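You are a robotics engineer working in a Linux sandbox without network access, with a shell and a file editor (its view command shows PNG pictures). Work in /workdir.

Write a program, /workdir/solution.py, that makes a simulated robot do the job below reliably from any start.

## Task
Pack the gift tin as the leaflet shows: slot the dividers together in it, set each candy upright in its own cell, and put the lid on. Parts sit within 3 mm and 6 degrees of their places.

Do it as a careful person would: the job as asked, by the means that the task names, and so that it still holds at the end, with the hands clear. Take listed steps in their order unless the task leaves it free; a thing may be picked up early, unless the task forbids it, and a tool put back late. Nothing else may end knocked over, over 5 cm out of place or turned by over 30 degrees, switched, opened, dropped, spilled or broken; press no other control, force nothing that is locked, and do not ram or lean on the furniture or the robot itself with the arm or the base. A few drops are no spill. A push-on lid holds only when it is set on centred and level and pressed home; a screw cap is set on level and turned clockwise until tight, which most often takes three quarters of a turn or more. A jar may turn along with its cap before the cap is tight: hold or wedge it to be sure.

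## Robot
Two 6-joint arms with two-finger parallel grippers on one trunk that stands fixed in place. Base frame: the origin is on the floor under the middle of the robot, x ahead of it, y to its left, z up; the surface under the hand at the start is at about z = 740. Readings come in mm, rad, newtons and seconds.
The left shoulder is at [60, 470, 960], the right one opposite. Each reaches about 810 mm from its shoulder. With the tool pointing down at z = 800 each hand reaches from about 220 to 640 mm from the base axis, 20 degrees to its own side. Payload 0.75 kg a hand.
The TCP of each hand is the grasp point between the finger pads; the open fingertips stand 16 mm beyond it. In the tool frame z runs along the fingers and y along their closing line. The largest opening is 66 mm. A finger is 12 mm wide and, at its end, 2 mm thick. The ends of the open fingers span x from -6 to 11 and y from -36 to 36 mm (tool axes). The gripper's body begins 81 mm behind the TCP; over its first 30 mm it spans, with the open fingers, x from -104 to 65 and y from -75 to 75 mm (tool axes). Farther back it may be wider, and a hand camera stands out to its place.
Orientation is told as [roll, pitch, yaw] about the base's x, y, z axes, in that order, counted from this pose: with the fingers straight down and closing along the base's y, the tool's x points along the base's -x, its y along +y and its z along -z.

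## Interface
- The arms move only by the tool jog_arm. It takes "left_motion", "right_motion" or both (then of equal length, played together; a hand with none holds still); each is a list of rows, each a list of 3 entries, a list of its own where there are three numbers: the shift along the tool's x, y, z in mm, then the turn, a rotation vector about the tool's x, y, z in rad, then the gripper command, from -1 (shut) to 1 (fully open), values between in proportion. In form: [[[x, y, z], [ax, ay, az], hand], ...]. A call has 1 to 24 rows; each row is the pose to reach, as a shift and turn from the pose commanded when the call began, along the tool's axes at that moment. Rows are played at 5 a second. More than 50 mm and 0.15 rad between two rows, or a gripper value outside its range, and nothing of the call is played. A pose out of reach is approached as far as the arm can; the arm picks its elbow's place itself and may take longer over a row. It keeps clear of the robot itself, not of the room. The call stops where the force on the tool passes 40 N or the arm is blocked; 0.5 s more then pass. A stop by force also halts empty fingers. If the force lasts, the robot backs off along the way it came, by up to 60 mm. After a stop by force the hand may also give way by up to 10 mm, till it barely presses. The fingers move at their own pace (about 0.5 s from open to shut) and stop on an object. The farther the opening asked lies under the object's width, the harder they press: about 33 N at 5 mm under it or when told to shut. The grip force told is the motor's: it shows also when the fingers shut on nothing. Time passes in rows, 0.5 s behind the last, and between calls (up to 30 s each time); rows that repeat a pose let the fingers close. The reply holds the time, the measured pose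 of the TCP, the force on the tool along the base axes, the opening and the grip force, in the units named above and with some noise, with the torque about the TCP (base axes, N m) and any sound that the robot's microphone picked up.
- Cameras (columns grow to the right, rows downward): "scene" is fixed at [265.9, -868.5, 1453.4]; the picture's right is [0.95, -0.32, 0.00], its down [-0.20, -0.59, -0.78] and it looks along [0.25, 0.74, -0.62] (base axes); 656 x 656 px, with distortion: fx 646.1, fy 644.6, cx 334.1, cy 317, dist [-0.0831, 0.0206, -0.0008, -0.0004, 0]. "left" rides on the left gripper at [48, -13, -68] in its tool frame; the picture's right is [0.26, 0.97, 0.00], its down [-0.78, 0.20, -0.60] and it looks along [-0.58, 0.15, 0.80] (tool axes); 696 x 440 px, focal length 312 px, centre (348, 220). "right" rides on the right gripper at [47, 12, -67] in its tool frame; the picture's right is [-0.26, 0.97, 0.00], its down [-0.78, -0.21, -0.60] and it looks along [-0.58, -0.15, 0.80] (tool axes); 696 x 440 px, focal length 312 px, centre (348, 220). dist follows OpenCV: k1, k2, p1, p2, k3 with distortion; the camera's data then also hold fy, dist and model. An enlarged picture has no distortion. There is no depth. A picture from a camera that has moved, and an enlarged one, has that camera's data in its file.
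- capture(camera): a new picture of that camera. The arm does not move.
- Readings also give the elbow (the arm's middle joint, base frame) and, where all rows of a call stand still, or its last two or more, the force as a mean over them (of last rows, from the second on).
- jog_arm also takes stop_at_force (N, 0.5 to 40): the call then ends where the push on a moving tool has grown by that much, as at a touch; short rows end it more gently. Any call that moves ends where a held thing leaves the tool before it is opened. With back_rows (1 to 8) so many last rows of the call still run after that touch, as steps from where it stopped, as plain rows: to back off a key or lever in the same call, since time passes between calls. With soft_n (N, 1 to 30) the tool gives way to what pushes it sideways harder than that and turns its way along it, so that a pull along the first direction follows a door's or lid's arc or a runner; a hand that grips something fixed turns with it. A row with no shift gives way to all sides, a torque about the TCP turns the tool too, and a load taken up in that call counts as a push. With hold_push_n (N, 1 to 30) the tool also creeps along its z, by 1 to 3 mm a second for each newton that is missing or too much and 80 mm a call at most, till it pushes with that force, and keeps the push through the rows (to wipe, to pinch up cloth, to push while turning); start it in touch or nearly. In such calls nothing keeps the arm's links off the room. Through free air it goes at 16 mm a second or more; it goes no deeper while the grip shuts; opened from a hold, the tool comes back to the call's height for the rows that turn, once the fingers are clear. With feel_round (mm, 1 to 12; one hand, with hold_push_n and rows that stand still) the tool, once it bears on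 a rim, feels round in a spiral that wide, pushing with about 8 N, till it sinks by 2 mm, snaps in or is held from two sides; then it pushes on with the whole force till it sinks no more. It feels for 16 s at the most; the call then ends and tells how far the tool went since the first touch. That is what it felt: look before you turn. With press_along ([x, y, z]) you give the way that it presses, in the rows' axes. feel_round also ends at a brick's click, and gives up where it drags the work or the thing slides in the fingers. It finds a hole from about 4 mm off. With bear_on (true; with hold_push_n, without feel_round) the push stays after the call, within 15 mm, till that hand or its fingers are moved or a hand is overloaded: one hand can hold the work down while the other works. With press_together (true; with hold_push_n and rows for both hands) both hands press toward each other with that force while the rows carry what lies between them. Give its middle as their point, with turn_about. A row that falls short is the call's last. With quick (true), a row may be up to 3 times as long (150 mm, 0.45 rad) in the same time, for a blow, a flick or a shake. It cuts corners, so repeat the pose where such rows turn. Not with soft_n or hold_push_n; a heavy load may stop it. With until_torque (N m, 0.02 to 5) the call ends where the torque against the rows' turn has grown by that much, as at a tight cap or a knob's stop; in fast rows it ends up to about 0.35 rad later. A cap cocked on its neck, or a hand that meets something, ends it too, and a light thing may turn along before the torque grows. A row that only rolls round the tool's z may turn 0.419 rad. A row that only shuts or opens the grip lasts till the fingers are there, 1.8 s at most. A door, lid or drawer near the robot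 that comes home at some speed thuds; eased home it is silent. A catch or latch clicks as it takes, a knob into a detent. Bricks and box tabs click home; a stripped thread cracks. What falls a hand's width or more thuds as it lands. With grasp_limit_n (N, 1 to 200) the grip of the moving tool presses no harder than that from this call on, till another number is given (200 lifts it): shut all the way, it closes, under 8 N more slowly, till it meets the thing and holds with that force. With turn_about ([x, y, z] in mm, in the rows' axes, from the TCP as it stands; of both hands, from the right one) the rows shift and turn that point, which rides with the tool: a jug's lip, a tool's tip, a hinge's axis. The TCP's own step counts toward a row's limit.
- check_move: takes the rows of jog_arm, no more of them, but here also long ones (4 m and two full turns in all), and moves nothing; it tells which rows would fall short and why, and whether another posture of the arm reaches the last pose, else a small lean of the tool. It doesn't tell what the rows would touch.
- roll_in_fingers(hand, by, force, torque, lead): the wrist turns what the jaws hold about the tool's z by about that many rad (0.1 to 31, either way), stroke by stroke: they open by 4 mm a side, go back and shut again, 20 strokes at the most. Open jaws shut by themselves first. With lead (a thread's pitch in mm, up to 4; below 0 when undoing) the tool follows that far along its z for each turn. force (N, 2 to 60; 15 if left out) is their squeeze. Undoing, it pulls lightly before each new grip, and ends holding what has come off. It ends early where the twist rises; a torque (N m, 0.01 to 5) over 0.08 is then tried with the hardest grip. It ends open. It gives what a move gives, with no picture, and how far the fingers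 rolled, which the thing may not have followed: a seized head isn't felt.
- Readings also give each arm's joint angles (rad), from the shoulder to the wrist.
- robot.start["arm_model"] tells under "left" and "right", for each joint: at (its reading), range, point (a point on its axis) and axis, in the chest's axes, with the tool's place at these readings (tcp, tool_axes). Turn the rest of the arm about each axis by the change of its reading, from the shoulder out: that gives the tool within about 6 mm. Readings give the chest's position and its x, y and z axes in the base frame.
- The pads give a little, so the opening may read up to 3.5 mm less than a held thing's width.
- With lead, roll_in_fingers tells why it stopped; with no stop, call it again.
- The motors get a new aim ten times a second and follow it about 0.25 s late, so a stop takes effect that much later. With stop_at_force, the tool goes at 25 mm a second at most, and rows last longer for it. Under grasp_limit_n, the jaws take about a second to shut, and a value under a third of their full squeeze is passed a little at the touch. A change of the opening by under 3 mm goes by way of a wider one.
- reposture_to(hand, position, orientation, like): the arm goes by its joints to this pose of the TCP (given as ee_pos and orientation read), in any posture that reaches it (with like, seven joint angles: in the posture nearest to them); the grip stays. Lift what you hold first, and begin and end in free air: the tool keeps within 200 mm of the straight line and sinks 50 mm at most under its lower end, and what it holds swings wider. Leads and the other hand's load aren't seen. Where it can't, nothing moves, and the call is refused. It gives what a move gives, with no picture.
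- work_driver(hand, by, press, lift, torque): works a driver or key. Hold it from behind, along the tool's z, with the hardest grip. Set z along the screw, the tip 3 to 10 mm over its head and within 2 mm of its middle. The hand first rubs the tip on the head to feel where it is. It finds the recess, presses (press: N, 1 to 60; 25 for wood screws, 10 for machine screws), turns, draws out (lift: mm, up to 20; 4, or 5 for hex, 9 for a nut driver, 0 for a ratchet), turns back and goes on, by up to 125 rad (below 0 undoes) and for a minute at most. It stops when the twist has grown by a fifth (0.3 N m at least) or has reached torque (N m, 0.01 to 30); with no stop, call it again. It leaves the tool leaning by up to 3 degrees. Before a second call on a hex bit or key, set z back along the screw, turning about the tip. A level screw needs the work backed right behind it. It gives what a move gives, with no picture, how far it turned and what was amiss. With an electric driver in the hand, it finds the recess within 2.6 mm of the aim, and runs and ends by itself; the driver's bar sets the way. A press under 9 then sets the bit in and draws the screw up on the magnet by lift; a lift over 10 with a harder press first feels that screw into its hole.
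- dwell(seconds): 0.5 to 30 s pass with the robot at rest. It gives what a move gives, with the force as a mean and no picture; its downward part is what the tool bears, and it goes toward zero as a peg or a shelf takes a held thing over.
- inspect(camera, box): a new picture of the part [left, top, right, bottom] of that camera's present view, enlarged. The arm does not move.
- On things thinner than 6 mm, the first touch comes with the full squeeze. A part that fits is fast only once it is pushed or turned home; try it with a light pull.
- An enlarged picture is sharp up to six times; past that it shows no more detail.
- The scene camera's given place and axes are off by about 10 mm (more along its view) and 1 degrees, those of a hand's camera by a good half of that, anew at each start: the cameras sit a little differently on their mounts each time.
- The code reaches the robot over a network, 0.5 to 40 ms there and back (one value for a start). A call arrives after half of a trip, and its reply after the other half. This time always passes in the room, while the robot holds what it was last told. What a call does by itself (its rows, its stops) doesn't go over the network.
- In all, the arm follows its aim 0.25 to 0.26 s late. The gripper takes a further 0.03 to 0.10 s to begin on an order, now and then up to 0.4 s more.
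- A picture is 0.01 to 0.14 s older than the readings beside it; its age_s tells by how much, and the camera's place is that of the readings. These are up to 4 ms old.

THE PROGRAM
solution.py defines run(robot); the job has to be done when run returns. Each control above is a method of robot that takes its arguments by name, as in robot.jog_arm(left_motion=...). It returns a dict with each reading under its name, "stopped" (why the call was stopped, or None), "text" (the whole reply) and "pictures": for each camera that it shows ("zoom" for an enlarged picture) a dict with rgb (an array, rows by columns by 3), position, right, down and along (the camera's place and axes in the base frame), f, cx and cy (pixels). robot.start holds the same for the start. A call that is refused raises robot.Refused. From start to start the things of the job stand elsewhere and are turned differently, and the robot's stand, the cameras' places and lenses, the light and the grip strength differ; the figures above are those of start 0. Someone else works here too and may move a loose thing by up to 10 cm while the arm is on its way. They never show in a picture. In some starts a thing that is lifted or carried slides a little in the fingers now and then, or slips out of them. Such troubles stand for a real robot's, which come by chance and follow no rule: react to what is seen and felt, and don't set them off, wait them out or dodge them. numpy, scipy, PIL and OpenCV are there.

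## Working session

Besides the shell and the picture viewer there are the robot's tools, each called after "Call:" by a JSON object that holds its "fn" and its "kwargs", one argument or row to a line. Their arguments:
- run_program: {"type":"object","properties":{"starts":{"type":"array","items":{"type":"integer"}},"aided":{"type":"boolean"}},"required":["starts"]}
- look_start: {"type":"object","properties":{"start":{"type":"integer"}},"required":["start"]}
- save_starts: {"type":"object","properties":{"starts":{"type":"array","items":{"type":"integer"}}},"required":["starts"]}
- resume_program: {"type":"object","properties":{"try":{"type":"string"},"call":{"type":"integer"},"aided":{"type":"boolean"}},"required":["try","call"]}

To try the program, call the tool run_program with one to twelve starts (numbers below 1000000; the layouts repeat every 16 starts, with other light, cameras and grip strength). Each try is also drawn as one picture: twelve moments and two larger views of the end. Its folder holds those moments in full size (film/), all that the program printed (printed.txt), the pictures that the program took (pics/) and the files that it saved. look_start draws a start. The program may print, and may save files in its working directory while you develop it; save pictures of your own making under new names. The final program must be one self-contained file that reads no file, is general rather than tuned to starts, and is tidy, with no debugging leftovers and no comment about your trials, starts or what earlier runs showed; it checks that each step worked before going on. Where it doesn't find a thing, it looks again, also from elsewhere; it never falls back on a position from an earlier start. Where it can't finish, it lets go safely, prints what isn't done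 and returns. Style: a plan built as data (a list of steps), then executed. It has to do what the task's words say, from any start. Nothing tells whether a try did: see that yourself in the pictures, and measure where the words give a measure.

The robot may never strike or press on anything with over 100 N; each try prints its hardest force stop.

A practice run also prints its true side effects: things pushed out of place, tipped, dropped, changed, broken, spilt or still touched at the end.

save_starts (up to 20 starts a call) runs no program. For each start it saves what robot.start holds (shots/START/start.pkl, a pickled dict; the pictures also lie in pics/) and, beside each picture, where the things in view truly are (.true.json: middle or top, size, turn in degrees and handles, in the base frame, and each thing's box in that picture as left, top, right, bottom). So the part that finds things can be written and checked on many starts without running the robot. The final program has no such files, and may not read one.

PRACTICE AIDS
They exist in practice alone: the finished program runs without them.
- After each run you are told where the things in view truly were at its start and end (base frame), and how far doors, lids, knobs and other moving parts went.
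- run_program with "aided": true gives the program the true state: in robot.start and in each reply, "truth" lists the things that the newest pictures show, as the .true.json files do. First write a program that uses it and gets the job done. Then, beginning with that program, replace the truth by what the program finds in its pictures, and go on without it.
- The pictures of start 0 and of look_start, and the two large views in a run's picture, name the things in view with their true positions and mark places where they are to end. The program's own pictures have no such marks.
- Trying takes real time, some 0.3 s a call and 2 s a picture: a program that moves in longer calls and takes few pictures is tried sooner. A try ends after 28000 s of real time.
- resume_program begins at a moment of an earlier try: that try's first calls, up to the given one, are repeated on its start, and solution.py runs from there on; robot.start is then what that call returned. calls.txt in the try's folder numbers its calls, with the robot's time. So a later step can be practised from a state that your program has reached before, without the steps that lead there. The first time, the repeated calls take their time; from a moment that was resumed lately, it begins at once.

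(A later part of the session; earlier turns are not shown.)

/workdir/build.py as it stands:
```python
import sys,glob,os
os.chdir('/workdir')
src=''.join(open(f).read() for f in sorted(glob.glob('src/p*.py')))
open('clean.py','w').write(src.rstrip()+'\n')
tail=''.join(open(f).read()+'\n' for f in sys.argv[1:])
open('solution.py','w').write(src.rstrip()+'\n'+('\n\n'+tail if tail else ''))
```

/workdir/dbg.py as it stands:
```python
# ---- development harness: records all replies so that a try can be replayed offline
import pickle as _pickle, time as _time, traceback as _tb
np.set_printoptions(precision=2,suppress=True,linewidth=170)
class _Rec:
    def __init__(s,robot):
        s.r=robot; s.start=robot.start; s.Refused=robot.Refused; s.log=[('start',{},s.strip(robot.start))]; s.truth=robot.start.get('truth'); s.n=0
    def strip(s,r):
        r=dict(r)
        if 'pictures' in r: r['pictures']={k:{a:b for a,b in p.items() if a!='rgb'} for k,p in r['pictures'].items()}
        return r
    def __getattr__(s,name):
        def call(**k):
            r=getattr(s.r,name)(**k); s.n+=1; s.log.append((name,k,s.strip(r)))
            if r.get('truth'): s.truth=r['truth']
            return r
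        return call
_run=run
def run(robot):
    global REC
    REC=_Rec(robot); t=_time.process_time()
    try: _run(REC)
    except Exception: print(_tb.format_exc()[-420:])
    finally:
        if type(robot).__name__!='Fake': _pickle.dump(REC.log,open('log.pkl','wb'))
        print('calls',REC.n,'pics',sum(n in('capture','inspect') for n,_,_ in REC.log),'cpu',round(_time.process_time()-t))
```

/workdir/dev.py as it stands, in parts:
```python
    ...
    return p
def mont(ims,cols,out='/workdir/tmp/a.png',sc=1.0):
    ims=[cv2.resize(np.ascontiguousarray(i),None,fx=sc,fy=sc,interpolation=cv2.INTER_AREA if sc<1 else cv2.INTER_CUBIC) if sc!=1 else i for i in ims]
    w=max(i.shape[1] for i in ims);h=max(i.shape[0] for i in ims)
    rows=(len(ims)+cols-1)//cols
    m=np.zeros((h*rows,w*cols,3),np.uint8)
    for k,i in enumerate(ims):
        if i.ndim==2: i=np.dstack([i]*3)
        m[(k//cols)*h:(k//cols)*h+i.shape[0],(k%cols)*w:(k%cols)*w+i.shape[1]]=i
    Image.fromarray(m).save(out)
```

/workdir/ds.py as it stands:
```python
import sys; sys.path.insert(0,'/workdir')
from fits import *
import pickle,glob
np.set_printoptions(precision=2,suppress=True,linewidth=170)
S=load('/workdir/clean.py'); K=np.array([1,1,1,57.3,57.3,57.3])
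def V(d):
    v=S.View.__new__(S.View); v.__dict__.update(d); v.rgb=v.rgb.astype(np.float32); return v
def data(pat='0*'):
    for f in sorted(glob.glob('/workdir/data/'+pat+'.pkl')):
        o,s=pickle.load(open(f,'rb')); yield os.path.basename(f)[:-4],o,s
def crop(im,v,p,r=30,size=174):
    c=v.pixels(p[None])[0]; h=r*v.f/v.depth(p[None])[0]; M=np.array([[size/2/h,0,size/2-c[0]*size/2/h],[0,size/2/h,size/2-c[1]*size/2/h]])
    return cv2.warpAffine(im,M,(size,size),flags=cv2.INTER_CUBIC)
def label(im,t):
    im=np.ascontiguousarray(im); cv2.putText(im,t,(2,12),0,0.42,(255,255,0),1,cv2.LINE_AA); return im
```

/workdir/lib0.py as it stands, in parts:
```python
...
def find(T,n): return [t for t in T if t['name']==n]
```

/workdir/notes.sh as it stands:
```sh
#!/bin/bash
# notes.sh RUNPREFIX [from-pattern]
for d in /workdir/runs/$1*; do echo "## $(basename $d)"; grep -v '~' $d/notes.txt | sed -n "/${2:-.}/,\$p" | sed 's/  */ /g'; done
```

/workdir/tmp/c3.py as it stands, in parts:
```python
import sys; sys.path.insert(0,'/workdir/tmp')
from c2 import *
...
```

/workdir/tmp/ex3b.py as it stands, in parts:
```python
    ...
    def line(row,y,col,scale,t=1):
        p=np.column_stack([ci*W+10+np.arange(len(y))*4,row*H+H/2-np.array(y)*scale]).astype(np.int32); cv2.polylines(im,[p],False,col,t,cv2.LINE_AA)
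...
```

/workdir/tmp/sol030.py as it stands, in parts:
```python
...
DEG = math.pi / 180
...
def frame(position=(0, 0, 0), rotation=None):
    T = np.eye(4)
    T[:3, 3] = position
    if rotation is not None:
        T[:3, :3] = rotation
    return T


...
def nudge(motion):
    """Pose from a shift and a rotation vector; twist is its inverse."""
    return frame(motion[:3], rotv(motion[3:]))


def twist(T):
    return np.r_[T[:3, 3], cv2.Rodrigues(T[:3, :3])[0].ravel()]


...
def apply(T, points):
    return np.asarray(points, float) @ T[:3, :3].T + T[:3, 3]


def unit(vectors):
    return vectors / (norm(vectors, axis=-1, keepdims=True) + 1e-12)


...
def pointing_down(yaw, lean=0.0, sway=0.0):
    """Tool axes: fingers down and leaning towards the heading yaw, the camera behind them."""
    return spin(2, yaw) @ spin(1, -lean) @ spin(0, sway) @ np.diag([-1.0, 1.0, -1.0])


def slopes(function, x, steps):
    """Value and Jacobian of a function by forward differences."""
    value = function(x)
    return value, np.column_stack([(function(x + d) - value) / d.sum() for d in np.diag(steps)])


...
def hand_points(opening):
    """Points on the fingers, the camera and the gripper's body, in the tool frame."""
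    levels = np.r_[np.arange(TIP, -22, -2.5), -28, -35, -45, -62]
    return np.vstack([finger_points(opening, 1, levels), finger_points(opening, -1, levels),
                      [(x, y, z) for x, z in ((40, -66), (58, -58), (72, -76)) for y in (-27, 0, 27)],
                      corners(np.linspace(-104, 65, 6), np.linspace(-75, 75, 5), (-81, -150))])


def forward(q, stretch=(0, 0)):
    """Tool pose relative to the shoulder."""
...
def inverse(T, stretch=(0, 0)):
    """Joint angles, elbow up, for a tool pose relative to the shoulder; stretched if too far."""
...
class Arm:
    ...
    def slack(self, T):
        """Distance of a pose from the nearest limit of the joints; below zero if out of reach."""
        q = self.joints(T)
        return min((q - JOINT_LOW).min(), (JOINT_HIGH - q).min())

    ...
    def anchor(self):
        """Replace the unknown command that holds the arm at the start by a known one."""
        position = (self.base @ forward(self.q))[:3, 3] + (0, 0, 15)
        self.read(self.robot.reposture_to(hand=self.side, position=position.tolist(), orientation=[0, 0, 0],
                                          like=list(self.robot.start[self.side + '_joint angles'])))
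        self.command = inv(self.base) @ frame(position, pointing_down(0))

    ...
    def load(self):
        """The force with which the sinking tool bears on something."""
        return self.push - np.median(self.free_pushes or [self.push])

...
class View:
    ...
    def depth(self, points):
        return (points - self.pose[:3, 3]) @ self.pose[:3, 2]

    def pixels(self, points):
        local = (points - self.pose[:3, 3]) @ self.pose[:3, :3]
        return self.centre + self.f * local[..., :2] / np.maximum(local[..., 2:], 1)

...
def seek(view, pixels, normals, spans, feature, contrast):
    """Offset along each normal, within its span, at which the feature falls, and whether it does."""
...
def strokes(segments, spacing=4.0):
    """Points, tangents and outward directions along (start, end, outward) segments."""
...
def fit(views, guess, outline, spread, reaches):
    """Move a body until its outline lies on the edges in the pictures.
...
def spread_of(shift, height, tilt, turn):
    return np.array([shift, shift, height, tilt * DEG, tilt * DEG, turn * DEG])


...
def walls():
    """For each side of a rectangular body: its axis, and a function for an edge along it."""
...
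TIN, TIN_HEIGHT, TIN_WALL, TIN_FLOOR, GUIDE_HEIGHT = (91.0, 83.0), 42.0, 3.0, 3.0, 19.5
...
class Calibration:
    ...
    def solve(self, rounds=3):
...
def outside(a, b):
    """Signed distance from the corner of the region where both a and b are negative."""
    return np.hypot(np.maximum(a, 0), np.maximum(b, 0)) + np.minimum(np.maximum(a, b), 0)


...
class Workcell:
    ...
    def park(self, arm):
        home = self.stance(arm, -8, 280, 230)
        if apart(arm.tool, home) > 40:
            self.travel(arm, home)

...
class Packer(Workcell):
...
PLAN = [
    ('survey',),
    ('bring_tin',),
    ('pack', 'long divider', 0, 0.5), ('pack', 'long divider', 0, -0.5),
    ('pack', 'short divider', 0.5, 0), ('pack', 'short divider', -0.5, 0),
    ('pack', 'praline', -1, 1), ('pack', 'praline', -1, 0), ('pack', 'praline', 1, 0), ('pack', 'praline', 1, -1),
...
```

```bash
cd /workdir && cat > tmp/c6.py <<'E'
import sys; sys.path.insert(0,'/workdir')
from ds import *
def mk(sh):
    oy,inn,fl,fz=sh
    def outline(view,pose):
        eye,seg=(S.inv(pose)@view.pose)[:3,3],[]
        for axis,sign,edge in S.walls():
            out,L=S.TIN[axis]+oy*axis,S.TIN[1-axis]-10
            g=np.degrees(np.arctan2(sign*eye[axis]-S.TIN[axis]+1,eye[2]-42))
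            if g<15: seg.append(edge(out,42,L,1))
            if g>-22: seg.append(edge(out-inn,42,L,-1))
            if g<-8: seg.append(edge(out-fl,fz,L,-1))
        m=S.strokes(seg); at=m[0]+(eye-m[0])*(42-m[0,:,2:])/(eye[2]-m[0,:,2:])
        return m,S.redness,.05
    return outline
Vs=[];P=[];G=[]
for n,o,s in data('030*'):
    if n[-2:]=='25': continue
    for e in o:
        if e['what']=='tin' and e['matched']>110 and e['matched']>.8*e['insight']: Vs.append(V(e['view'])); P.append(e['pose']); G.append(e['guess'])
print(len(Vs)); sh=np.array([0,1.9,3.3,4])
for it in range(4):
    N=np.zeros((4,4)); b=np.zeros(4); Z=[]; RES=[]
    for i,v in enumerate(Vs):
        r=S.fit([v],P[i],mk(sh),S.spread_of(10,10,4,4),(2,1.5,1.2)); p=P[i]=r.pose; Z.append(S.twist(S.inv(G[i])@p)*K)
        (pts,t,out),f,c=mk(sh)(v,p); px=v.pixels(S.apply(p,pts)); n=S.unit(v.pixels(S.apply(p,pts+t))-px)[:,::-1]*(1,-1)
        n*=np.sign(((v.pixels(S.apply(p,pts+out))-px)*n).sum(1))[:,None]
        off,fd=S.seek(v,px,n,np.clip(1.5*v.f/np.maximum(v.depth(S.apply(p,pts)),1),2,60),f,c); e=px+off[:,None]*n
        res=lambda x:((v.pixels(S.apply(p@S.nudge(x[4:]),mk(x[:4])(v,p)[0][0]))-e)*n).sum(1)[fd]
        m,J=S.slopes(res,np.r_[sh,np.zeros(6)],np.r_[[.01]*4,S.POSE_STEPS]); w=1/(1+(m/.6)**2)**2; RES.append(np.median(abs(m)))
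        H=J.T@(J*w[:,None]); g=J.T@(w*m); A=H[:4,4:]@np.linalg.inv(H[4:,4:]+np.diag(.1/S.spread_of(10,10,4,4)**2)); N+=H[:4,:4]-A@H[4:,:4]; b+=g[:4]-A@g[4:]
    Z=np.array(Z); print(sh,'res %.3f'%np.mean(RES),'z mean %.2f sd %.2f tilt rms %.2f'%(Z[:,2].mean(),Z[:,2].std(),np.sqrt((Z[:,3:5]**2).sum(1).mean())))
    sh=sh-np.linalg.solve(N,b)
Z=np.array([S.twist(S.inv(g)@S.fit([v],p,S.tin_outline,S.spread_of(10,10,4,4),(2,1.5,1.2)).pose)*K for v,p,g in zip(Vs,P,G)]); print('old z mean %.2f sd %.2f tilt rms %.2f'%(Z[:,2].mean(),Z[:,2].std(),np.sqrt((Z[:,3:5]**2).sum(1).mean())))
E
python tmp/c6.py; ./notes.sh 030_start25 | grep -vE 'ends|rack|~' | cut -c1-150 | head -40
```

```text
35
[0.  1.9 3.3 4. ] res 0.177 z mean -1.03 sd 0.68 tilt rms 0.71
[-0.07  1.91  3.    3.76] res 0.143 z mean -1.04 sd 0.65 tilt rms 0.56
[-0.08  1.91  2.9   3.69] res 0.133 z mean -1.12 sd 0.66 tilt rms 0.51
[-0.08  1.91  2.86  3.69] res 0.133 z mean -1.13 sd 0.64 tilt rms 0.52
old z mean -0.84 sd 0.60 tilt rms 0.93
## 030_start25
[0] == survey
[2] empty 0.1
[8] empty 0.1
[78] == bring_tin
[78] transfer right divinity [315.22 54.05] -> [ 490. -260.] lean -20 [ 0.6 0.82 1.31 -0.37 1.25 -0.89]
[83] kind divinity
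[83] fit divinity 60 1.0 [ 2.47 0.09 -0. -0. 0. -2.09]
[92] gripped divinity 32.9 [-1.1 -0.71 0.49 -0.17 -0.26 0.33] [-0.91 -1.62 2.07]
[102] put divinity [-1.56 -0.43 1.28 -0.18 0.08 0.01] 4.6
[105] transfer right tin [482.01 -28.21] -> [360. 10.] lean 0 [ 0.98 0.72 1.46 -0.06 0.98 -1.95]
[107] fit tin 79 0.98 [ 1.69 1.26 0.05 -0.02 0.06 -0.07]
[116] gripped tin 2.4 [-0.28 1.41 -0.49 -0.44 -0.09 0.08] [ 0.28 -0.58 0.08]
[125] put tin [-0.7 0.18 -0.16 0.31 -0.07 -0.07] 5.9
[156] == pack long divider 0 0.5
[156] transfer left long divider [390.74 148.67] -> [354.87 -17.32] lean -10 [-1.04 0.89 1.12 0.03 1.01 2.27]
[161] fit long divider 86 0.98 [-5.41 1.16 0.89 -0. -0. -0.24]
[170] gripped long divider 1.0 [ 1.28 -0.19 0.5 0.21 0.22 0. ] [-0.12 0.41 0.15]
[175] fit tin 95 0.96 [ 1.39 -0.44 -0.89 0.26 0.24 -0.24]
[208] TROUBLE the divider does not go in
[211] fit tin 94 0.93 [ 1.03 0.15 -0.99 0.25 0.15 0.08]
[240] TROUBLE the divider does not go in
[243] fit tin 95 0.93 [ 0.7 -0.16 -0.92 0.13 0.17 -0.18]
[265] TROUBLE the divider does not go in
[268] fit tin 93 0.93 [ 0.51 0.05 -0.94 0.25 0.18 -0.01]
[300] TROUBLE the divider does not go in
[303] fit tin 93 0.92 [ 1.22 -0.15 -1.26 0.23 0.14 -0.11]
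[332] TROUBLE the divider does not go in
[335] fit tin 94 0.93 [ 0.9 -0.23 -0.88 0.22 0.11 -0.09]
[358] TROUBLE the divider does not go in
[361] fit tin 95 0.95 [ 1.09 0. -0.98 0.2 0.14 -0.07]
[383] TROUBLE the divider does not go in
[386] fit tin 94 0.93 [ 1.13 0.11 -1.1 0.29 0.18 0.01]
[410] TROUBLE the divider does not go in
[413] fit tin 63 0.88 [-0. 0.55 -0.67 0.1 -0.16 0.34]
[439] TROUBLE the divider does not go in
[442] fit tin 93 0.9 [ 0.72 0.69 -1.15 0.24 0.12 -0.7 ]
[471] TROUBLE the divider does not go in
[474] fit tin 96 0.93 [ 0.4 -0.07 -0.83 0.13 0.12 -0.11]
[505] TROUBLE the divider does not go in
```

```bash
cd /workdir && ./notes.sh 030_start25 | grep -E 'ends' | cut -c1-70 | head -24 | paste - - ; ./notes.sh 030_start25 | grep -vE 'ends|rack|fit tin' | cut -c1-150 | sed -n '26,60p'; python - <<'E'
import pickle
L=pickle.load(open('/workdir/runs/030_start25/log.pkl','rb'))
for c in (161,175,211,243,268,303,413):
    print(c,[(t['name'][:4],t['centre'],t['yaw'],t.get('tilt')) for t in L[c][2]['truth'] if t['name'] in('gift tin','long divider')])
E
```

```text
[182] rim ends -0.1 0.7 along 0.4 z 47.2 F -0.9	[190] inside ends -2.5 -0.4 along -0.7 z 34.5 F -0.4
[194] gate ends -2.4 -1.0 along -0.0 z 24.9 F 1.1	[202] trimmed ends 0.8 0.6 along 0.1 z 24.2 F 0.3
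[206] caught ends 1.5 1.4 along -0.6 z 22.4 F 8.3	[207] wiggled ends 1.5 1.4 along -0.8 z 22.4 F 3.5
[208] touch ends 1.3 1.6 along -0.7 z 22.4 F 6.0	[217] rim ends 0.6 1.7 along 0.5 z 48.2 F 0.0
[224] inside ends -0.9 -0.2 along 1.0 z 35.1 F -0.4	[228] gate ends -1.5 -0.7 along 1.4 z 24.5 F -1.3
[235] trimmed ends 1.0 1.2 along 1.7 z 23.8 F 1.6	[238] caught ends 0.6 0.5 along 1.6 z 23.0 F 2.6
[239] wiggled ends 0.3 0.2 along 0.6 z 22.8 F 2.6	[240] touch ends 0.4 0.3 along 0.5 z 22.7 F 5.2
[250] rim ends 1.2 2.6 along 0.6 z 46.3 F 0.0	[256] inside ends 1.8 1.7 along 1.1 z 35.9 F -0.4
[261] gate ends 1.8 1.3 along 1.2 z 23.7 F 1.8	[261] trimmed ends 1.8 1.3 along 1.2 z 23.7 F 1.8
[263] caught ends 1.6 0.8 along 0.0 z 22.8 F 2.3	[264] wiggled ends 1.1 1.1 along -0.3 z 22.5 F 4.5
[265] touch ends 1.2 1.1 along -0.4 z 22.5 F 5.1	[275] rim ends -1.3 -0.3 along 0.7 z 46.7 F 0.4
[280] inside ends -1.6 -1.0 along 0.2 z 35.9 F -0.6	[288] gate ends -2.5 -1.3 along 0.6 z 24.2 F 1.8
[439] TROUBLE the divider does not go in
[471] TROUBLE the divider does not go in
[505] TROUBLE the divider does not go in
[537] TROUBLE the divider does not go in
[538] TROUBLE! the long divider cannot be set down
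[550] put long divider [ 6.56 -1.79 24.62 -0.6 -1.34 0.45] 14.0
[597] transfer left long divider [372.33 303.32] -> [302.75 67.64] lean 0 [-1. 0.66 1.57 -0.11 0.91 1.73]
[601] fit long divider 81 0.92 [-6.55 0.82 0.06 0. -0. 0.11]
[611] gripped long divider 0.7 [-0.5 0.11 1.24 0.24 0.08 0.22] [-0.11 0.19 0.28]
[639] TROUBLE the divider does not go in
[664] TROUBLE the divider does not go in
[692] TROUBLE the divider does not go in
[719] TROUBLE the divider does not go in
[744] TROUBLE the divider does not go in
[771] TROUBLE the divider does not go in
[800] TROUBLE the divider does not go in
[827] TROUBLE the divider does not go in
[856] TROUBLE the divider does not go in
[885] TROUBLE the divider does not go in
[909] TROUBLE the divider does not go in
[932] TROUBLE the divider does not go in
[933] TROUBLE! the long divider cannot be set down
[941] put long divider [ 1.69 -0.93 6.18 -0.64 -0.48 0.05] 7.5
[986] transfer left long divider [371.12 303.19] -> [301.56 67.49] lean 0 [-1. 0.66 1.58 -0.12 0.9 1.73]
[991] fit long divider 83 0.94 [ 0.39 -1.4 0.07 0. 0. 0.12]
[1000] gripped long divider 0.7 [-0.43 0.16 0.17 -0.3 -0.07 0.28] [0.71 0.13 0.19]
[1024] TROUBLE the divider does not go in
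[1027] TROUBLE the tin is not where it was
[1063] TROUBLE the divider does not go in
[1098] TROUBLE the divider does not go in
[1132] TROUBLE the divider does not go in
[1167] TROUBLE the divider does not go in
[1203] put long divider [ 0.57 0.15 1.92 -0.04 -0.65 -0.42] 9.3
[1207] fit long divider 30 0.86 [-0.56 -0.23 -0. 0.03 -0.09 0.25]
[1207] TRUE long[0 1](1.1 0.1 z13 y0 t0)
161 [('gift', [359.0, 4.0, 761.0], -15.0, 0), ('long', [396.0, 224.0, 756.0], -6.0, 0), ('long', [388.0, 145.0, 756.0], -6.0, 0)]
175 [('gift', [359.0, 4.0, 761.0], -15.0, 0), ('long', [396.0, 224.0, 756.0], -6.0, 0), ('long', [406.0, -38.0, 808.0], 165.0, 1)]
211 [('gift', [358.0, 4.0, 761.0], -15.0, 0), ('long', [396.0, 224.0, 756.0], -6.0, 0), ('long', [403.0, -37.0, 810.0], 165.0, 14)]
243 [('gift', [357.0, 4.0, 761.0], -15.0, 0), ('long', [396.0, 224.0, 756.0], -6.0, 0), ('long', [402.0, -36.0, 810.0], 165.0, 13)]
268 [('gift', [357.0, 4.0, 761.0], -15.0, 0), ('long', [396.0, 224.0, 756.0], -6.0, 0), ('long', [402.0, -38.0, 810.0], 165.0, 13)]
303 [('gift', [356.0, 5.0, 761.0], -16.0, 0), ('long', [396.0, 224.0, 756.0], -6.0, 0), ('long', [401.0, -36.0, 810.0], 165.0, 14)]
413 [('gift', [352.0, 6.0, 761.0], -16.0, 0), ('long', [396.0, 224.0, 756.0], -6.0, 0), ('long', [396.0, -34.0, 810.0], 165.0, 14)]
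```

View /workdir/runs/030_start25/film.png

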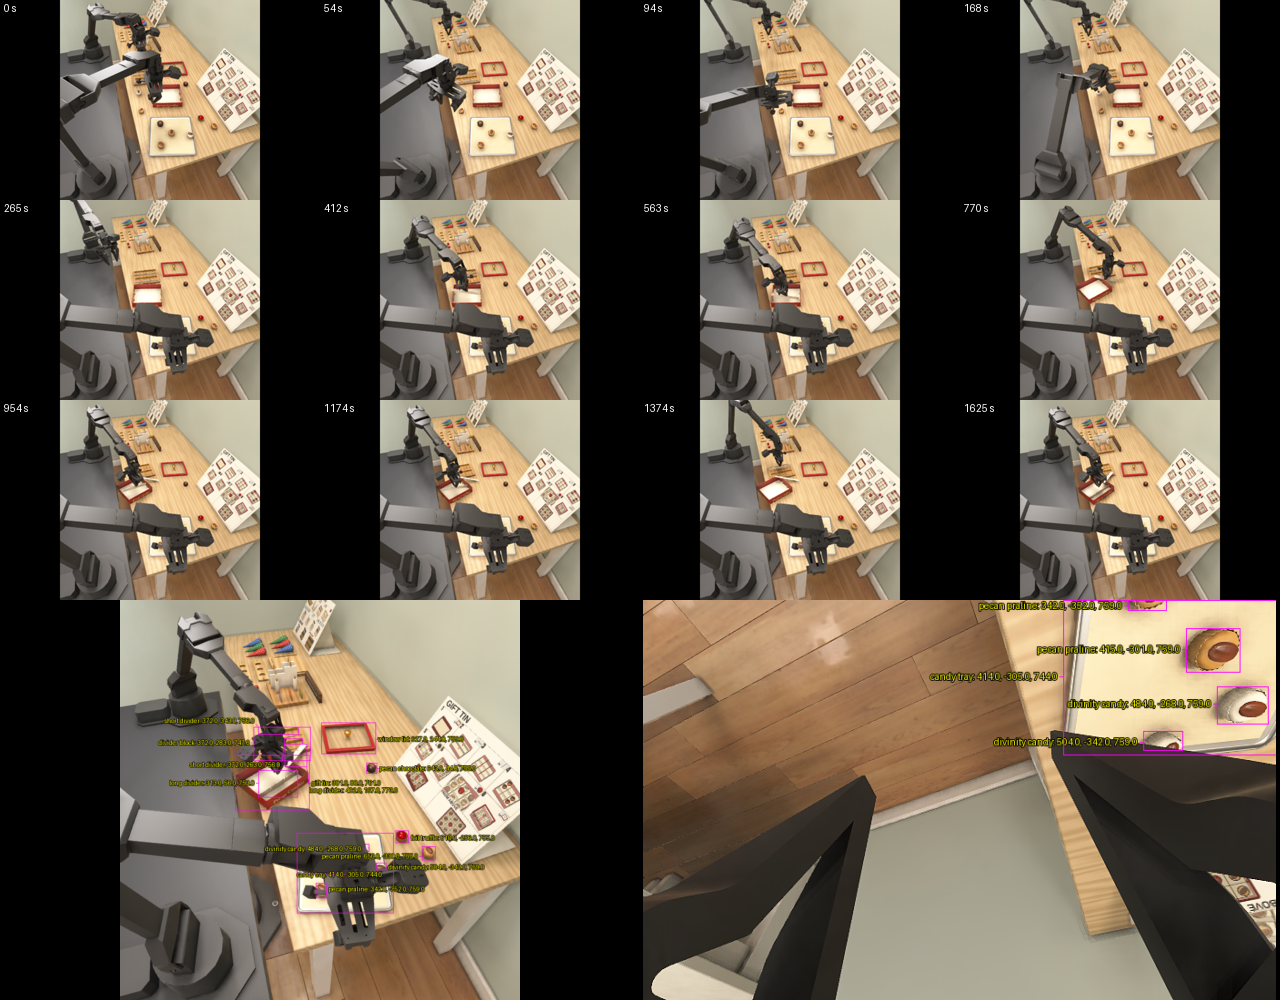

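```bash
cd /workdir && sh() { sed 's/\[ */[/g; s/  */ /g' runs/030_start$1/notes.txt | awk -v a=$2 -v b=$3 '{n=substr($1,2)+0} n>=a && n<=b' | grep -v rack | cut -c1-125; }; echo 24; sh 24 225 249 | awk 'NR<4 || NR%2==0'; echo 28; sh 28 727 737; echo 27; sh 27 128 133; sh 27 443 448; echo 23; sh 23 655 670 | awk 'NR%2'; python - <<'E'
import pickle
for s,c in ((27,448),(28,737)):
    L=pickle.load(open(f'/workdir/runs/030_start{s}/log.pkl','rb')); t=L[c][2]['text']; i=t.find('out of reach'); print(t[max(0,i-150):i+250].replace('\n',' | '), L[c][2]['right_joint angles'])
L=pickle.load(open(f'/workdir/runs/030_start27/log.pkl','rb')); print([t['centre'] for t in L[133][2]['truth'] if t['name']=='gift tin'])
E
```

```text
24
[230] transfer right chocolate [296.33 74.11] -> [430. -220.] lean -20 [0.42 0.59 1.76 0.5 0.84 1.28]
[233] kind chocolate
[233] fit chocolate 60 1.0 [-2.29 -0.67 0. -0. 0. -1.58]
[234] ~aim [-5.11 0.57 -20.89 -0.75 0.17 0.31] 
[236] ~aim [-0.55 -1.67 -3.62 -0.3 0.04 -0.04] 
[237] ~glide [-2.05 0.07 -29.59 0.35 0.43 -0.13] 1.0
[239] ~glide [-1.99 -0.23 -24.24 -0.04 0.38 0.06] 2.3
[241] ~glide [-0.29 -0.12 -12.63 -0.04 0.36 0.03] 2.3
[243] ~glide [0.33 0.59 -7.38 0.2 0.33 -0.01] 1.6
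[245] ~glide [0.53 0.79 -6.87 0.2 0.33 -0.01] 1.8
[247] ~glide [0.74 1.09 -6.27 0.2 0.32 -0.02] 3.3
[249] ~touch [0.73 1.1 -6.06 0.24 0.22 -0.02] 4.1
[249] TRUE
28
[731] kind chocolate
[731] fit chocolate 56 0.93 [2.9 -1.48 -0. -0. 0. -0.5 ]
[732] ~aim [-1.73 -6.13 -3.43 -1.6 0.8 0.31] 
[733] ~aim [-0.41 -2.34 -1.76 -0.45 0.31 0.18] 
[733] ~glide [-1.11 -3.06 -31.76 -0.45 0.31 0.18] 2.1
[734] ~glide [-2.61 -3.13 -25.87 -0.47 0.29 0.01] 1.9
[735] ~glide [-2.93 -2.7 -19.8 -0.65 0.48 -0.02] 2.1
[736] ~glide [-2.61 -1.19 -14.27 -0.63 0.61 0.31] 2.0
[737] TROUBLE! the right arm stopped: out of reach
27
[129] transfer left tin [512.07 111.06] -> [350. 50.] lean 0 [-1.13 0.66 1.58 -0. 0.9 0.49]
[133] fit tin 16 0.26 [-0. -1.11 0.02 -0.06 -0. 0.15]
[133] TROUBLE! the tin is not where it was
[445] sits short divider [0.02 0.26 0. 0.3 -0.08 0.4 ]
[445] == pack short divider -0.5 0
[445] transfer right short divider [216.03 -172.95] -> [318.72 52.95] lean -15 [1.07 0.88 1.17 0.15 0.87 2.56]
[447] fit short divider 41 0.51 [-8.92 -3.89 0.05 0. 0. 0.03]
[448] TROUBLE! the right arm stopped: out of reach
[448] TRUE long[0 -1](-0.5 -0.3 z13 y-1 t0) shor[1 0](-0.3 -0.5 z13 y90 t0) long[0 1](-0.5 0.3 z13 y-1 t0)
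23
[657] fit tin 65 0.83 [-0.91 -2. -1.63 0.52 -0.09 -0.51]
[660] fit tin 44 0.48 [-1.26 0.78 -0.35 0. -0. 0.07]
[661] ~aim [0.45 0.03 -0.05 0.25 -0.35 0.24] 
[662] ~glide [-0.13 1.34 -44.49 0.31 -0.42 0.18] 2.0
[664] ~glide [1.09 1.2 -32.66 0.35 -0.54 0.04] 1.0
[666] ~glide [1.23 -0.38 -20.11 0.21 -0.61 0.1 ] 1.4
[668] ~glide [1.19 -1.22 -7.75 -0.06 -0.73 -0. ] 1.8
[670] ~touch [0.67 -1.18 -4.54 -0.07 -0.64 -0.13] 4.6
th: 15.3 | right_grasp_force: 0.2 | right_joint angles: [1.161, 0.377, 0.0, 1.965, -0.157, 1.093, -0.309] | right_elbow: [126.5, -319.7, 1214.3] | right hand out of reach, approached as far as the arm can: row 3 (row 3: the arm would meet the robot's body; short by 4.0 mm and 0.0 rad) | right joints allow a turn about the tool's z of: [3.316, -2.618] | chest position: [0.2, 0.0, 960.0] | chest axes: [[1.0, 0.0, [1.161, 0.377, 0.0, 1.965, -0.157, 1.093, -0.309]
th: 47.4 | right_grasp_force: 0.0 | right_joint angles: [1.019, 0.316, 0.0, 2.274, -0.675, 0.529, -1.223] | right_elbow: [141.6, -341.5, 1227.9] | right hand out of reach, approached as far as the arm can: row 1 (row 1: the arm would meet the robot's body; short by 5.0 mm and 0.0 rad) | right joints allow a turn about the tool's z of: [4.189, 0.0] | chest position: [-0.1, -0.1, 960.0] | chest axes: [[1.0, 0.0,  [1.019, 0.316, 0.0, 2.274, -0.675, 0.529, -1.223]
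[[425.0, 91.0, 761.0]]
```

```bash
cd /workdir && cat > tmp/x3.py <<'E'
def probe(P):
    rng=np.random.default_rng(int(abs(REC.start['pictures']['scene']['position'][0])*10)); out=[]
    for a in P.arms: a.anchor(); P.park(a)
    for arm in P.arms:
        n=0
        while n<220:
            sg=1 if arm is P.right else -1
            T=frame((rng.uniform(190,350),sg*rng.uniform(-480,200),rng.choice([rng.uniform(755,790),rng.uniform(790,1000)])),pointing_down(rng.uniform(-np.pi,np.pi),rng.uniform(-40,35)*DEG))
            if arm.slack(T)<0.05: continue
            q0,q1=inverse(arm.command),inverse(inv(arm.base)@T)
            rows=[twist(inv(arm.command)@forward(q0+(q1-q0)*s)).tolist() for s in (0.25,0.5,0.75,1)]
            try: r=REC.r.check_move(**{arm.side+'_motion':[[s[:3],s[3:],0.2] for s in rows]})['text']
            except Exception as e: r='ERR '+str(e)
            out.append((arm.side,T,r)); n+=1
    _pk.dump(out,open('probe.pkl','wb'))
Packer.probe=probe; PLAN=[('probe',)]
save_state=lambda *a:None
E
python build.py dev_run.py tmp/x3.py dbg.py; python - <<'E'
import sys; sys.path.insert(0,'/workdir')
from ds import *
for n,o,s in data('030_start22'):
    e=[e for e in o if e['call']==765][0]; print(e['view']['pose'],e['view']['joints'])
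L=pickle.load(open('/workdir/runs/030_start22/log.pkl','rb')); print({k:L[764][2][k] for k in L[764][2] if 'ee_pos' in k or 'elbow' in k})
E
```

```text
[[  0.64   0.25   0.72 154.22]
 [  0.76  -0.36  -0.55  66.11]
 [  0.12   0.9   -0.42 858.15]
 [  0.     0.     0.     1.  ]] [ 1.45  0.83  1.13 -0.47  1.41  2.09]
{'left_ee_pos': [340.9, 508.1, 971.0], 'left_elbow': [53.2, 468.6, 1263.4], 'right_ee_pos': [211.2, 18.7, 828.4], 'right_elbow': [91.6, -210.9, 1116.0]}
```

Call:
{"fn": "run_program", "kwargs": {
  "starts": [0,1]
}}

```text
start 0: the program ran to its end; ended at 17 s after 445 calls; force stops 0; side effects: none; picture: runs/031_start0/film.png
truly, at the start (base frame, mm): gift tin middle [433.0, -62.0, 761.0], turned -175.0 degrees; short divider middle [373.0, 235.0, 756.0], turned 26.0 degrees; long divider middle [391.0, 199.0, 756.0], turned 26.0 degrees; short divider middle [409.0, 163.0, 756.0], turned 26.0 degrees; long divider middle [427.0, 127.0, 756.0], turned 26.0 degrees; pecan praline middle [280.0, -129.0, 755.0], turned 19.0 degrees; divinity candy middle [620.0, -111.0, 755.0], turned 171.0 degrees; pecan chocolate middle [330.0, -190.0, 755.0], turned 9.0 degrees; pecan praline middle [623.0, -277.0, 755.0], turned 93.0 degrees; foil truffle middle [613.0, -176.0, 755.0], turned 64.0 degrees; pecan praline middle [405.0, -375.0, 759.0], turned -55.0 degrees; pecan chocolate middle [668.0, -411.0, 755.0], turned 76.0 degrees; divinity candy middle [313.0, -318.0, 755.0], turned -92.0 degrees; pecan praline middle [696.0, -480.0, 755.0], turned 6.0 degrees; window lid middle [630.0, 202.0, 759.0], turned -90.0 degrees; candy tray middle [475.0, -370.0, 744.0], turned -90.0 degrees
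truly, at the end (base frame, mm): gift tin middle [433.0, -62.0, 761.0], turned -175.0 degrees; short divider middle [373.0, 235.0, 756.0], turned 26.0 degrees; long divider middle [391.0, 199.0, 756.0], turned 26.0 degrees; short divider middle [409.0, 163.0, 756.0], turned 26.0 degrees; long divider middle [427.0, 127.0, 756.0], turned 26.0 degrees; pecan praline middle [280.0, -129.0, 755.0], turned 19.0 degrees; divinity candy middle [620.0, -111.0, 755.0], turned 171.0 degrees; pecan chocolate middle [330.0, -190.0, 755.0], turned 9.0 degrees; pecan praline middle [623.0, -277.0, 755.0], turned 93.0 degrees; foil truffle middle [613.0, -176.0, 755.0], turned 64.0 degrees; pecan praline middle [405.0, -375.0, 759.0], turned -55.0 degrees; pecan chocolate middle [668.0, -411.0, 755.0], turned 76.0 degrees; divinity candy middle [313.0, -318.0, 755.0], turned -92.0 degrees; pecan praline middle [696.0, -480.0, 755.0], turned 6.0 degrees; window lid middle [630.0, 202.0, 759.0], turned -90.0 degrees; sign post middle [433.0, 552.0, 788.0], turned -90.0 degrees
calls 5 pics 0 cpu 1

start 1: the program ran to its end; ended at 28 s after 445 calls; force stops 0; side effects: none; picture: runs/031_start1/film.png
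truly, at the start (base frame, mm): gift tin middle [548.0, -97.0, 761.0], turned 2.0 degrees; short divider middle [389.0, 190.0, 756.0], turned 1.0 degrees; long divider middle [389.0, 150.0, 756.0], turned 1.0 degrees; short divider middle [390.0, 110.0, 756.0], turned 1.0 degrees; long divider middle [390.0, 70.0, 756.0], turned 1.0 degrees; pecan praline middle [410.0, -527.0, 755.0], turned -57.0 degrees; divinity candy middle [651.0, -259.0, 755.0], turned -4.0 degrees; pecan chocolate middle [305.0, -311.0, 755.0], turned 38.0 degrees; pecan praline middle [300.0, -238.0, 755.0], turned 129.0 degrees; foil truffle middle [587.0, -224.0, 755.0], turned 85.0 degrees; pecan praline middle [344.0, -40.0, 755.0], turned 148.0 degrees; pecan chocolate middle [517.0, -324.0, 759.0], turned -121.0 degrees; divinity candy middle [435.0, -317.0, 759.0], turned 166.0 degrees; pecan praline middle [529.0, -447.0, 759.0], turned -48.0 degrees; window lid middle [664.0, 194.0, 759.0], turned 143.0 degrees; divider block middle [390.0, 130.0, 747.0], turned -89.0 degrees
truly, at the end (base frame, mm): gift tin middle [548.0, -97.0, 761.0], turned 2.0 degrees; short divider middle [389.0, 190.0, 756.0], turned 1.0 degrees; long divider middle [389.0, 150.0, 756.0], turned 1.0 degrees; short divider middle [390.0, 110.0, 756.0], turned 1.0 degrees; long divider middle [390.0, 70.0, 756.0], turned 1.0 degrees; pecan praline middle [410.0, -527.0, 755.0], turned -57.0 degrees; divinity candy middle [651.0, -259.0, 755.0], turned -4.0 degrees; pecan chocolate middle [305.0, -311.0, 755.0], turned 38.0 degrees; pecan praline middle [300.0, -238.0, 755.0], turned 129.0 degrees; foil truffle middle [587.0, -224.0, 755.0], turned 85.0 degrees; pecan praline middle [344.0, -40.0,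 755.0], turned 148.0 degrees; pecan chocolate middle [517.0, -324.0, 759.0], turned -121.0 degrees; divinity candy middle [435.0, -317.0, 759.0], turned 166.0 degrees; pecan praline middle [529.0, -447.0, 759.0], turned -48.0 degrees; window lid middle [664.0, 194.0, 759.0], turned 143.0 degrees; sign post middle [433.0, 552.0, 788.0], turned -90.0 degrees
calls 5 pics 0 cpu 1
```

```bash
cd /workdir && cat > tmp/b1.py <<'E'
import sys; sys.path.insert(0,'/workdir')
import pickle,glob,re,collections,numpy as np,clean as C
R=[x for f in glob.glob('/workdir/runs/031*/probe.pkl') for x in pickle.load(open(f,'rb'))]
if __name__=='__main__':
    c=collections.Counter(re.sub(r'[-\d.]+','#',t)[:230] for _,_,t in R)
    for k,n in c.most_common(6): print(n,repr(k))
E
python tmp/b1.py
```

```text
650 'every row is in reach'
45 "left hand would fall short: row # (row #: the arm would meet the robot's body; short by # mm and # rad; no clear posture reaches the last pose from here; it does with the tool turned by [#, #, #] rad about the base axes)"
38 'left hand would fall short: row # (row #: joint # at its end (# is at the shoulder); short by # mm and # rad; another posture of the arm reaches the last pose)'
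34 "right hand would fall short: row # (row #: the arm would meet the robot's body; short by # mm and # rad; no clear posture reaches the last pose from here)"
34 "right hand would fall short: row # (row #: the arm would meet the robot's body; short by # mm and # rad; no clear posture reaches the last pose from here; it does with the tool turned by [#, #, #] rad about the base axes)"
30 "left hand would fall short: row # (row #: the arm would meet the robot's body; short by # mm and # rad; no clear posture reaches the last pose from here)"
```

```bash
cd /workdir && cat > tmp/b2.py <<'E'
import sys; sys.path.insert(0,'/workdir/tmp')
from b1 import *
import matplotlib; matplotlib.use('Agg'); import matplotlib.pyplot as plt
D=[(s,T,'body' in t) for s,T,t in R if 'body' in t or t.startswith('every')]
fig,ax=plt.subplots(2,3,figsize=(14,8))
for j,(nm,p) in enumerate((('tcp',(0,0,0)),('grip',(-20,0,-100)),('wrist',(0,0,-200)))):
    X=np.array([C.apply(T,p)*(1,1 if s=='right' else -1,1) for s,T,b in D]); B=np.array([b for s,T,b in D])
    ax[0,j].scatter(X[:,1],X[:,0],c=np.where(B,'r','g'),s=8); ax[0,j].set_title(nm+' y-x'); m=abs(X[:,1])<150; ax[1,j].scatter(X[m,0],X[m,2],c=np.where(B[m],'r','g'),s=8); ax[0,j].grid(); ax[1,j].grid()
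plt.tight_layout(); plt.savefig('/workdir/tmp/a.png',dpi=80)
E
python tmp/b2.py
```

```text
Traceback (most recent call last):
  File "/workdir/tmp/b2.py", line 3, in <module>
    import matplotlib; matplotlib.use('Agg'); import matplotlib.pyplot as plt
    ^^^^^^^^^^^^^^^^^
ModuleNotFoundError: No module named 'matplotlib'
```

View /workdir/tmp/a.png

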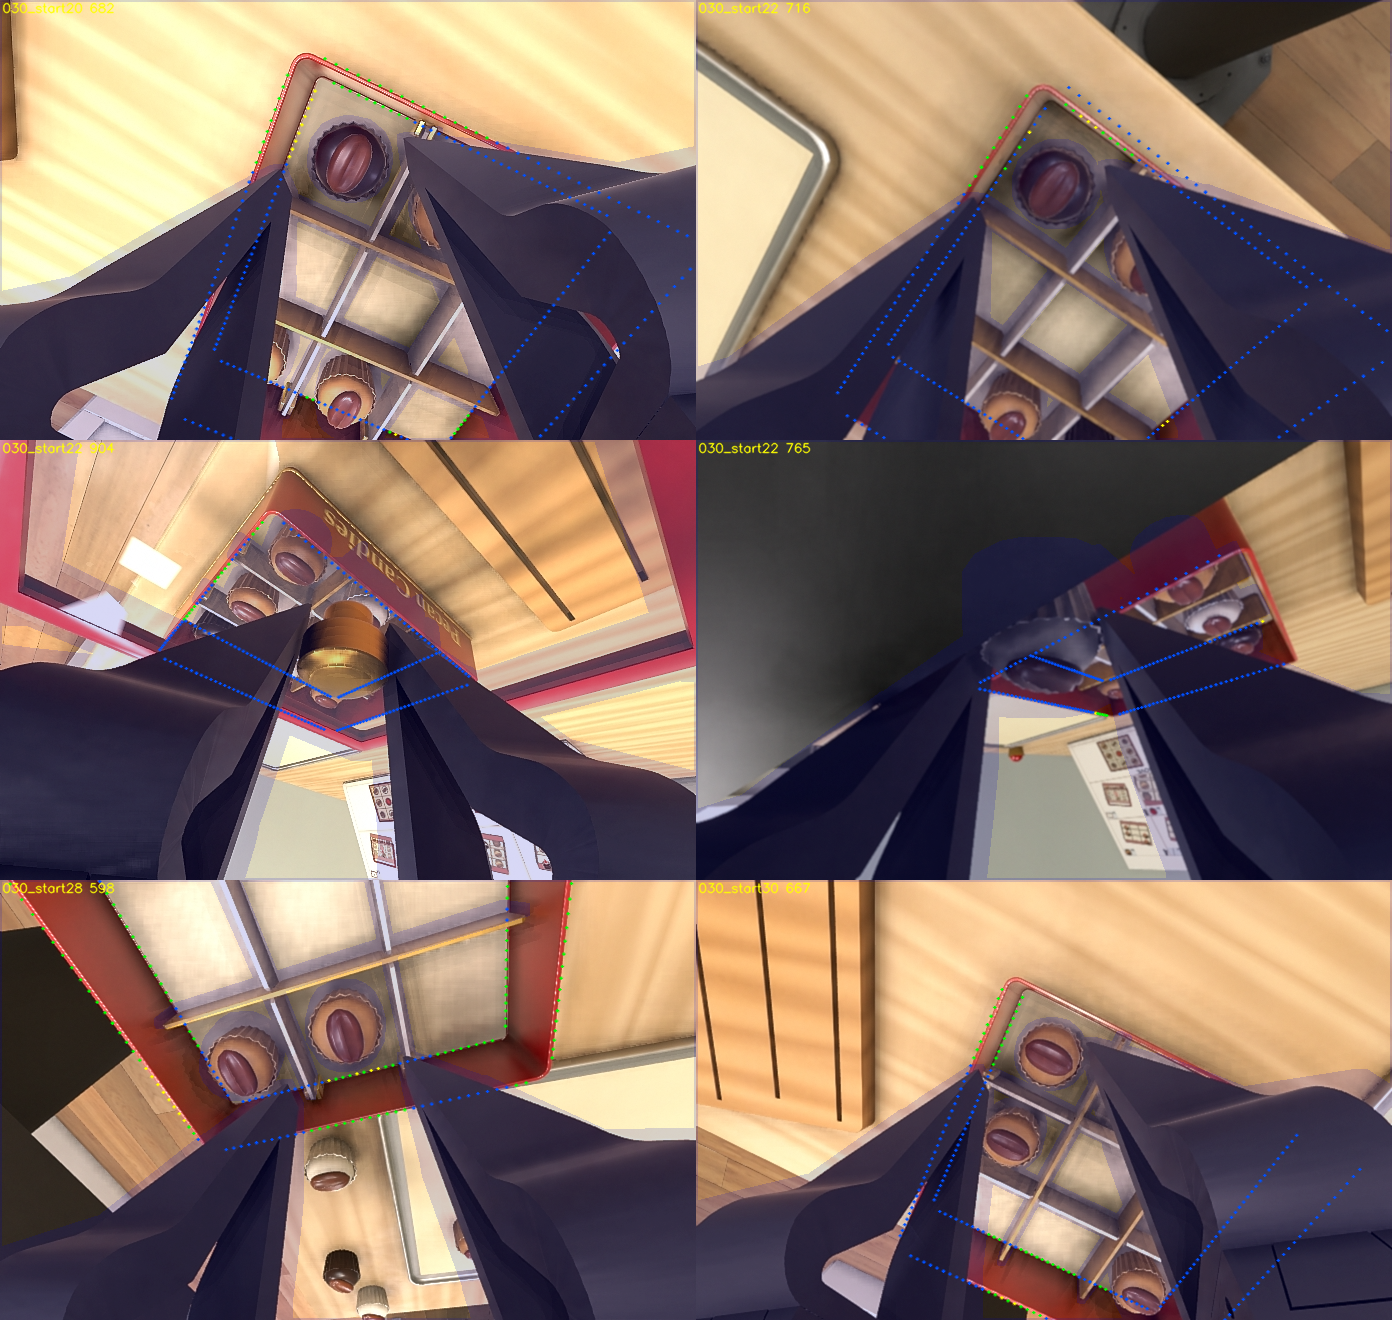

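```bash
cd /workdir && cat > tmp/b2.py <<'E'
import sys; sys.path.insert(0,'/workdir/tmp')
from b1 import *
import cv2
D=[(s,T,'body' in t) for s,T,t in R if 'body' in t or t.startswith('every')]
B=np.array([b for s,T,b in D])
if __name__=='__main__':
  im=np.full((600,1000,3),255,np.uint8)
  for j,(nm,p) in enumerate((('tcp',(0,0,0)),('grip',(-20,0,-100)))):
    X=np.array([C.apply(T,p)*(1,1 if s=='right' else -1,1) for s,T,b in D])
    for k in range(100,400,50): cv2.line(im,(0,j*300+400-k),(1000,j*300+400-k),(200,200,200)); cv2.putText(im,'x%d'%k,(0,j*300+400-k),0,.4,0)
    for k in range(-500,201,100): cv2.putText(im,'y%d'%k,(int((k+520)*.8),j*300+290),0,.4,0)
    for k in range(750,1101,100): cv2.putText(im,'z%d'%k,(k-120,j*300+290),0,.4,0)
    for x,b in zip(X,B):
        for u in ((x[1]+520)*.8,x[2]-120): cv2.circle(im,(int(u),int(j*300+400-x[0])),2,(0,0,255) if b else (0,160,0),-1)
  cv2.imwrite('/workdir/tmp/a.png',im)
E
python tmp/b2.py
```

```text
(no output)
```

View /workdir/tmp/a.png

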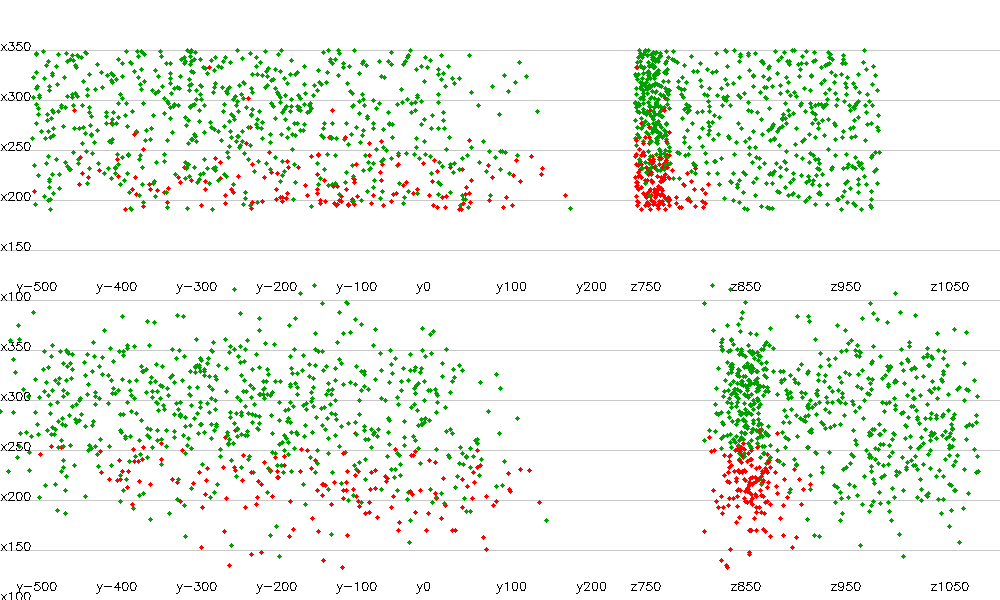

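```bash
cd /workdir && cat > tmp/b3.py <<'E'
import sys; sys.path.insert(0,'/workdir/tmp')
from b2 import *
import itertools
Ts=np.array([T for s,T,b in D])
def score(d):
    t=d[B].max(); o=np.sort(d); return ((d<=t)&~B).sum(),round(t,1),min(((d<=k)!=B).sum() for k in o[:400:2])
for nm,H in (('hand',C.hand_points(40.)),):
    W=np.einsum('nij,kj->nki',Ts[:,:3,:3],H)+Ts[:,None,:3,3]
    out=[(score(C.outside(W[...,0]-x0,W[...,2]-z0).min(1)),x0,z0) for x0 in range(140,230,10) for z0 in range(740,840,10)]
    print(nm,sorted(out)[:5],sorted(out,key=lambda e:e[0][2])[:4])
W=np.einsum('nij,kj->nki',Ts[:,:3,:3],C.hand_points(40.))+Ts[:,None,:3,3]
_,x0,z0=sorted(out,key=lambda e:e[0][2])[0]; d=C.outside(W[...,0]-x0,W[...,2]-z0).min(1)
for i in np.argsort(-d*B)[:12]: print(round(d[i],1),Ts[i][:3,3].round(),'toolx',Ts[i][:3,0].round(2),'toolz',Ts[i][:3,2].round(2),D[i][0],[t for s,T,t in R if T is D[i][1]][0][28:105])
E
python tmp/b3.py
```

```text
hand [((np.int64(59), np.float64(50.6), np.int64(45)), 150, 800), ((np.int64(60), np.float64(37.5), np.int64(45)), 160, 810), ((np.int64(61), np.float64(32.9), np.int64(45)), 160, 820), ((np.int64(61), np.float64(52.9), np.int64(45)), 140, 810), ((np.int64(62), np.float64(63.9), np.int64(43)), 140, 790)] [((np.int64(130), np.float64(33.2), np.int64(27)), 190, 810), ((np.int64(131), np.float64(21.6), np.int64(29)), 200, 820), ((np.int64(136), np.float64(11.6), np.int64(29)), 210, 830), ((np.int64(138), np.float64(41.6), np.int64(31)), 190, 800)]
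33.2 [268. 350. 789.] toolx [ 0.95 -0.23  0.21] toolz [ 0.2  -0.05 -0.98] left row 4 (row 4: the arm would meet the robot's body; short by 7.0 mm and 0.541 
31.6 [ 289. -426.  784.] toolx [0.89 0.4  0.21] toolz [ 0.19  0.09 -0.98] right  row 4 (row 4: the arm would meet the robot's body; short by 7.0 mm and 0.087
10.6 [232. 158. 816.] toolx [-0.05 -0.89 -0.45] toolz [ 0.02  0.45 -0.89] right  row 4 (row 4: the arm would meet the robot's body; short by 4.0 mm and 0.0 r
10.5 [244. 121. 788.] toolx [-0.72  0.65 -0.25] toolz [ 0.19 -0.17 -0.97] left row 4 (row 4: the arm would meet the robot's body; short by 4.0 mm and 0.0 ra
7.9 [262.  88. 769.] toolx [0.72 0.64 0.28] toolz [ 0.21  0.19 -0.96] left row 4 (row 4: the arm would meet the robot's body; short by 9.0 mm and 0.035 
7.4 [239.  23. 786.] toolx [-0.74  0.64 -0.22] toolz [ 0.16 -0.14 -0.98] right  row 4 (row 4: the arm would meet the robot's body; short by 8.0 mm and 0.0 r
5.3 [235. -42. 780.] toolx [-0.21  0.93  0.31] toolz [-0.07  0.3  -0.95] right  row 4 (row 4: the arm would meet the robot's body; short by 4.0 mm and 0.0 r
4.9 [226. 416. 808.] toolx [-0.27  0.92  0.29] toolz [-0.08  0.28 -0.96] left row 4 (row 4: the arm would meet the robot's body; short by 4.0 mm and 0.035 
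4.8 [206. -67. 825.] toolx [0.89 0.35 0.27] toolz [ 0.25  0.1  -0.96] left row 4 (row 4: the arm would meet the robot's body; short by 5.0 mm and 0.017 
4.7 [ 220. -115.  767.] toolx [ 0.97  0.18 -0.16] toolz [-0.15 -0.03 -0.99] right  row 4 (row 4: the arm would meet the robot's body; short by 26.0 mm and 1.03
4.6 [ 221. -245.  789.] toolx [-0.94 -0.33 -0.08] toolz [ 0.08  0.03 -1.  ] right  row 4 (row 4: the arm would meet the robot's body; short by 6.0 mm and 0.0 r
4.4 [272. 207. 770.] toolx [0.82 0.48 0.31] toolz [ 0.27  0.16 -0.95] left row 4 (row 4: the arm would meet the robot's body; short by 15.0 mm and 0.105
```

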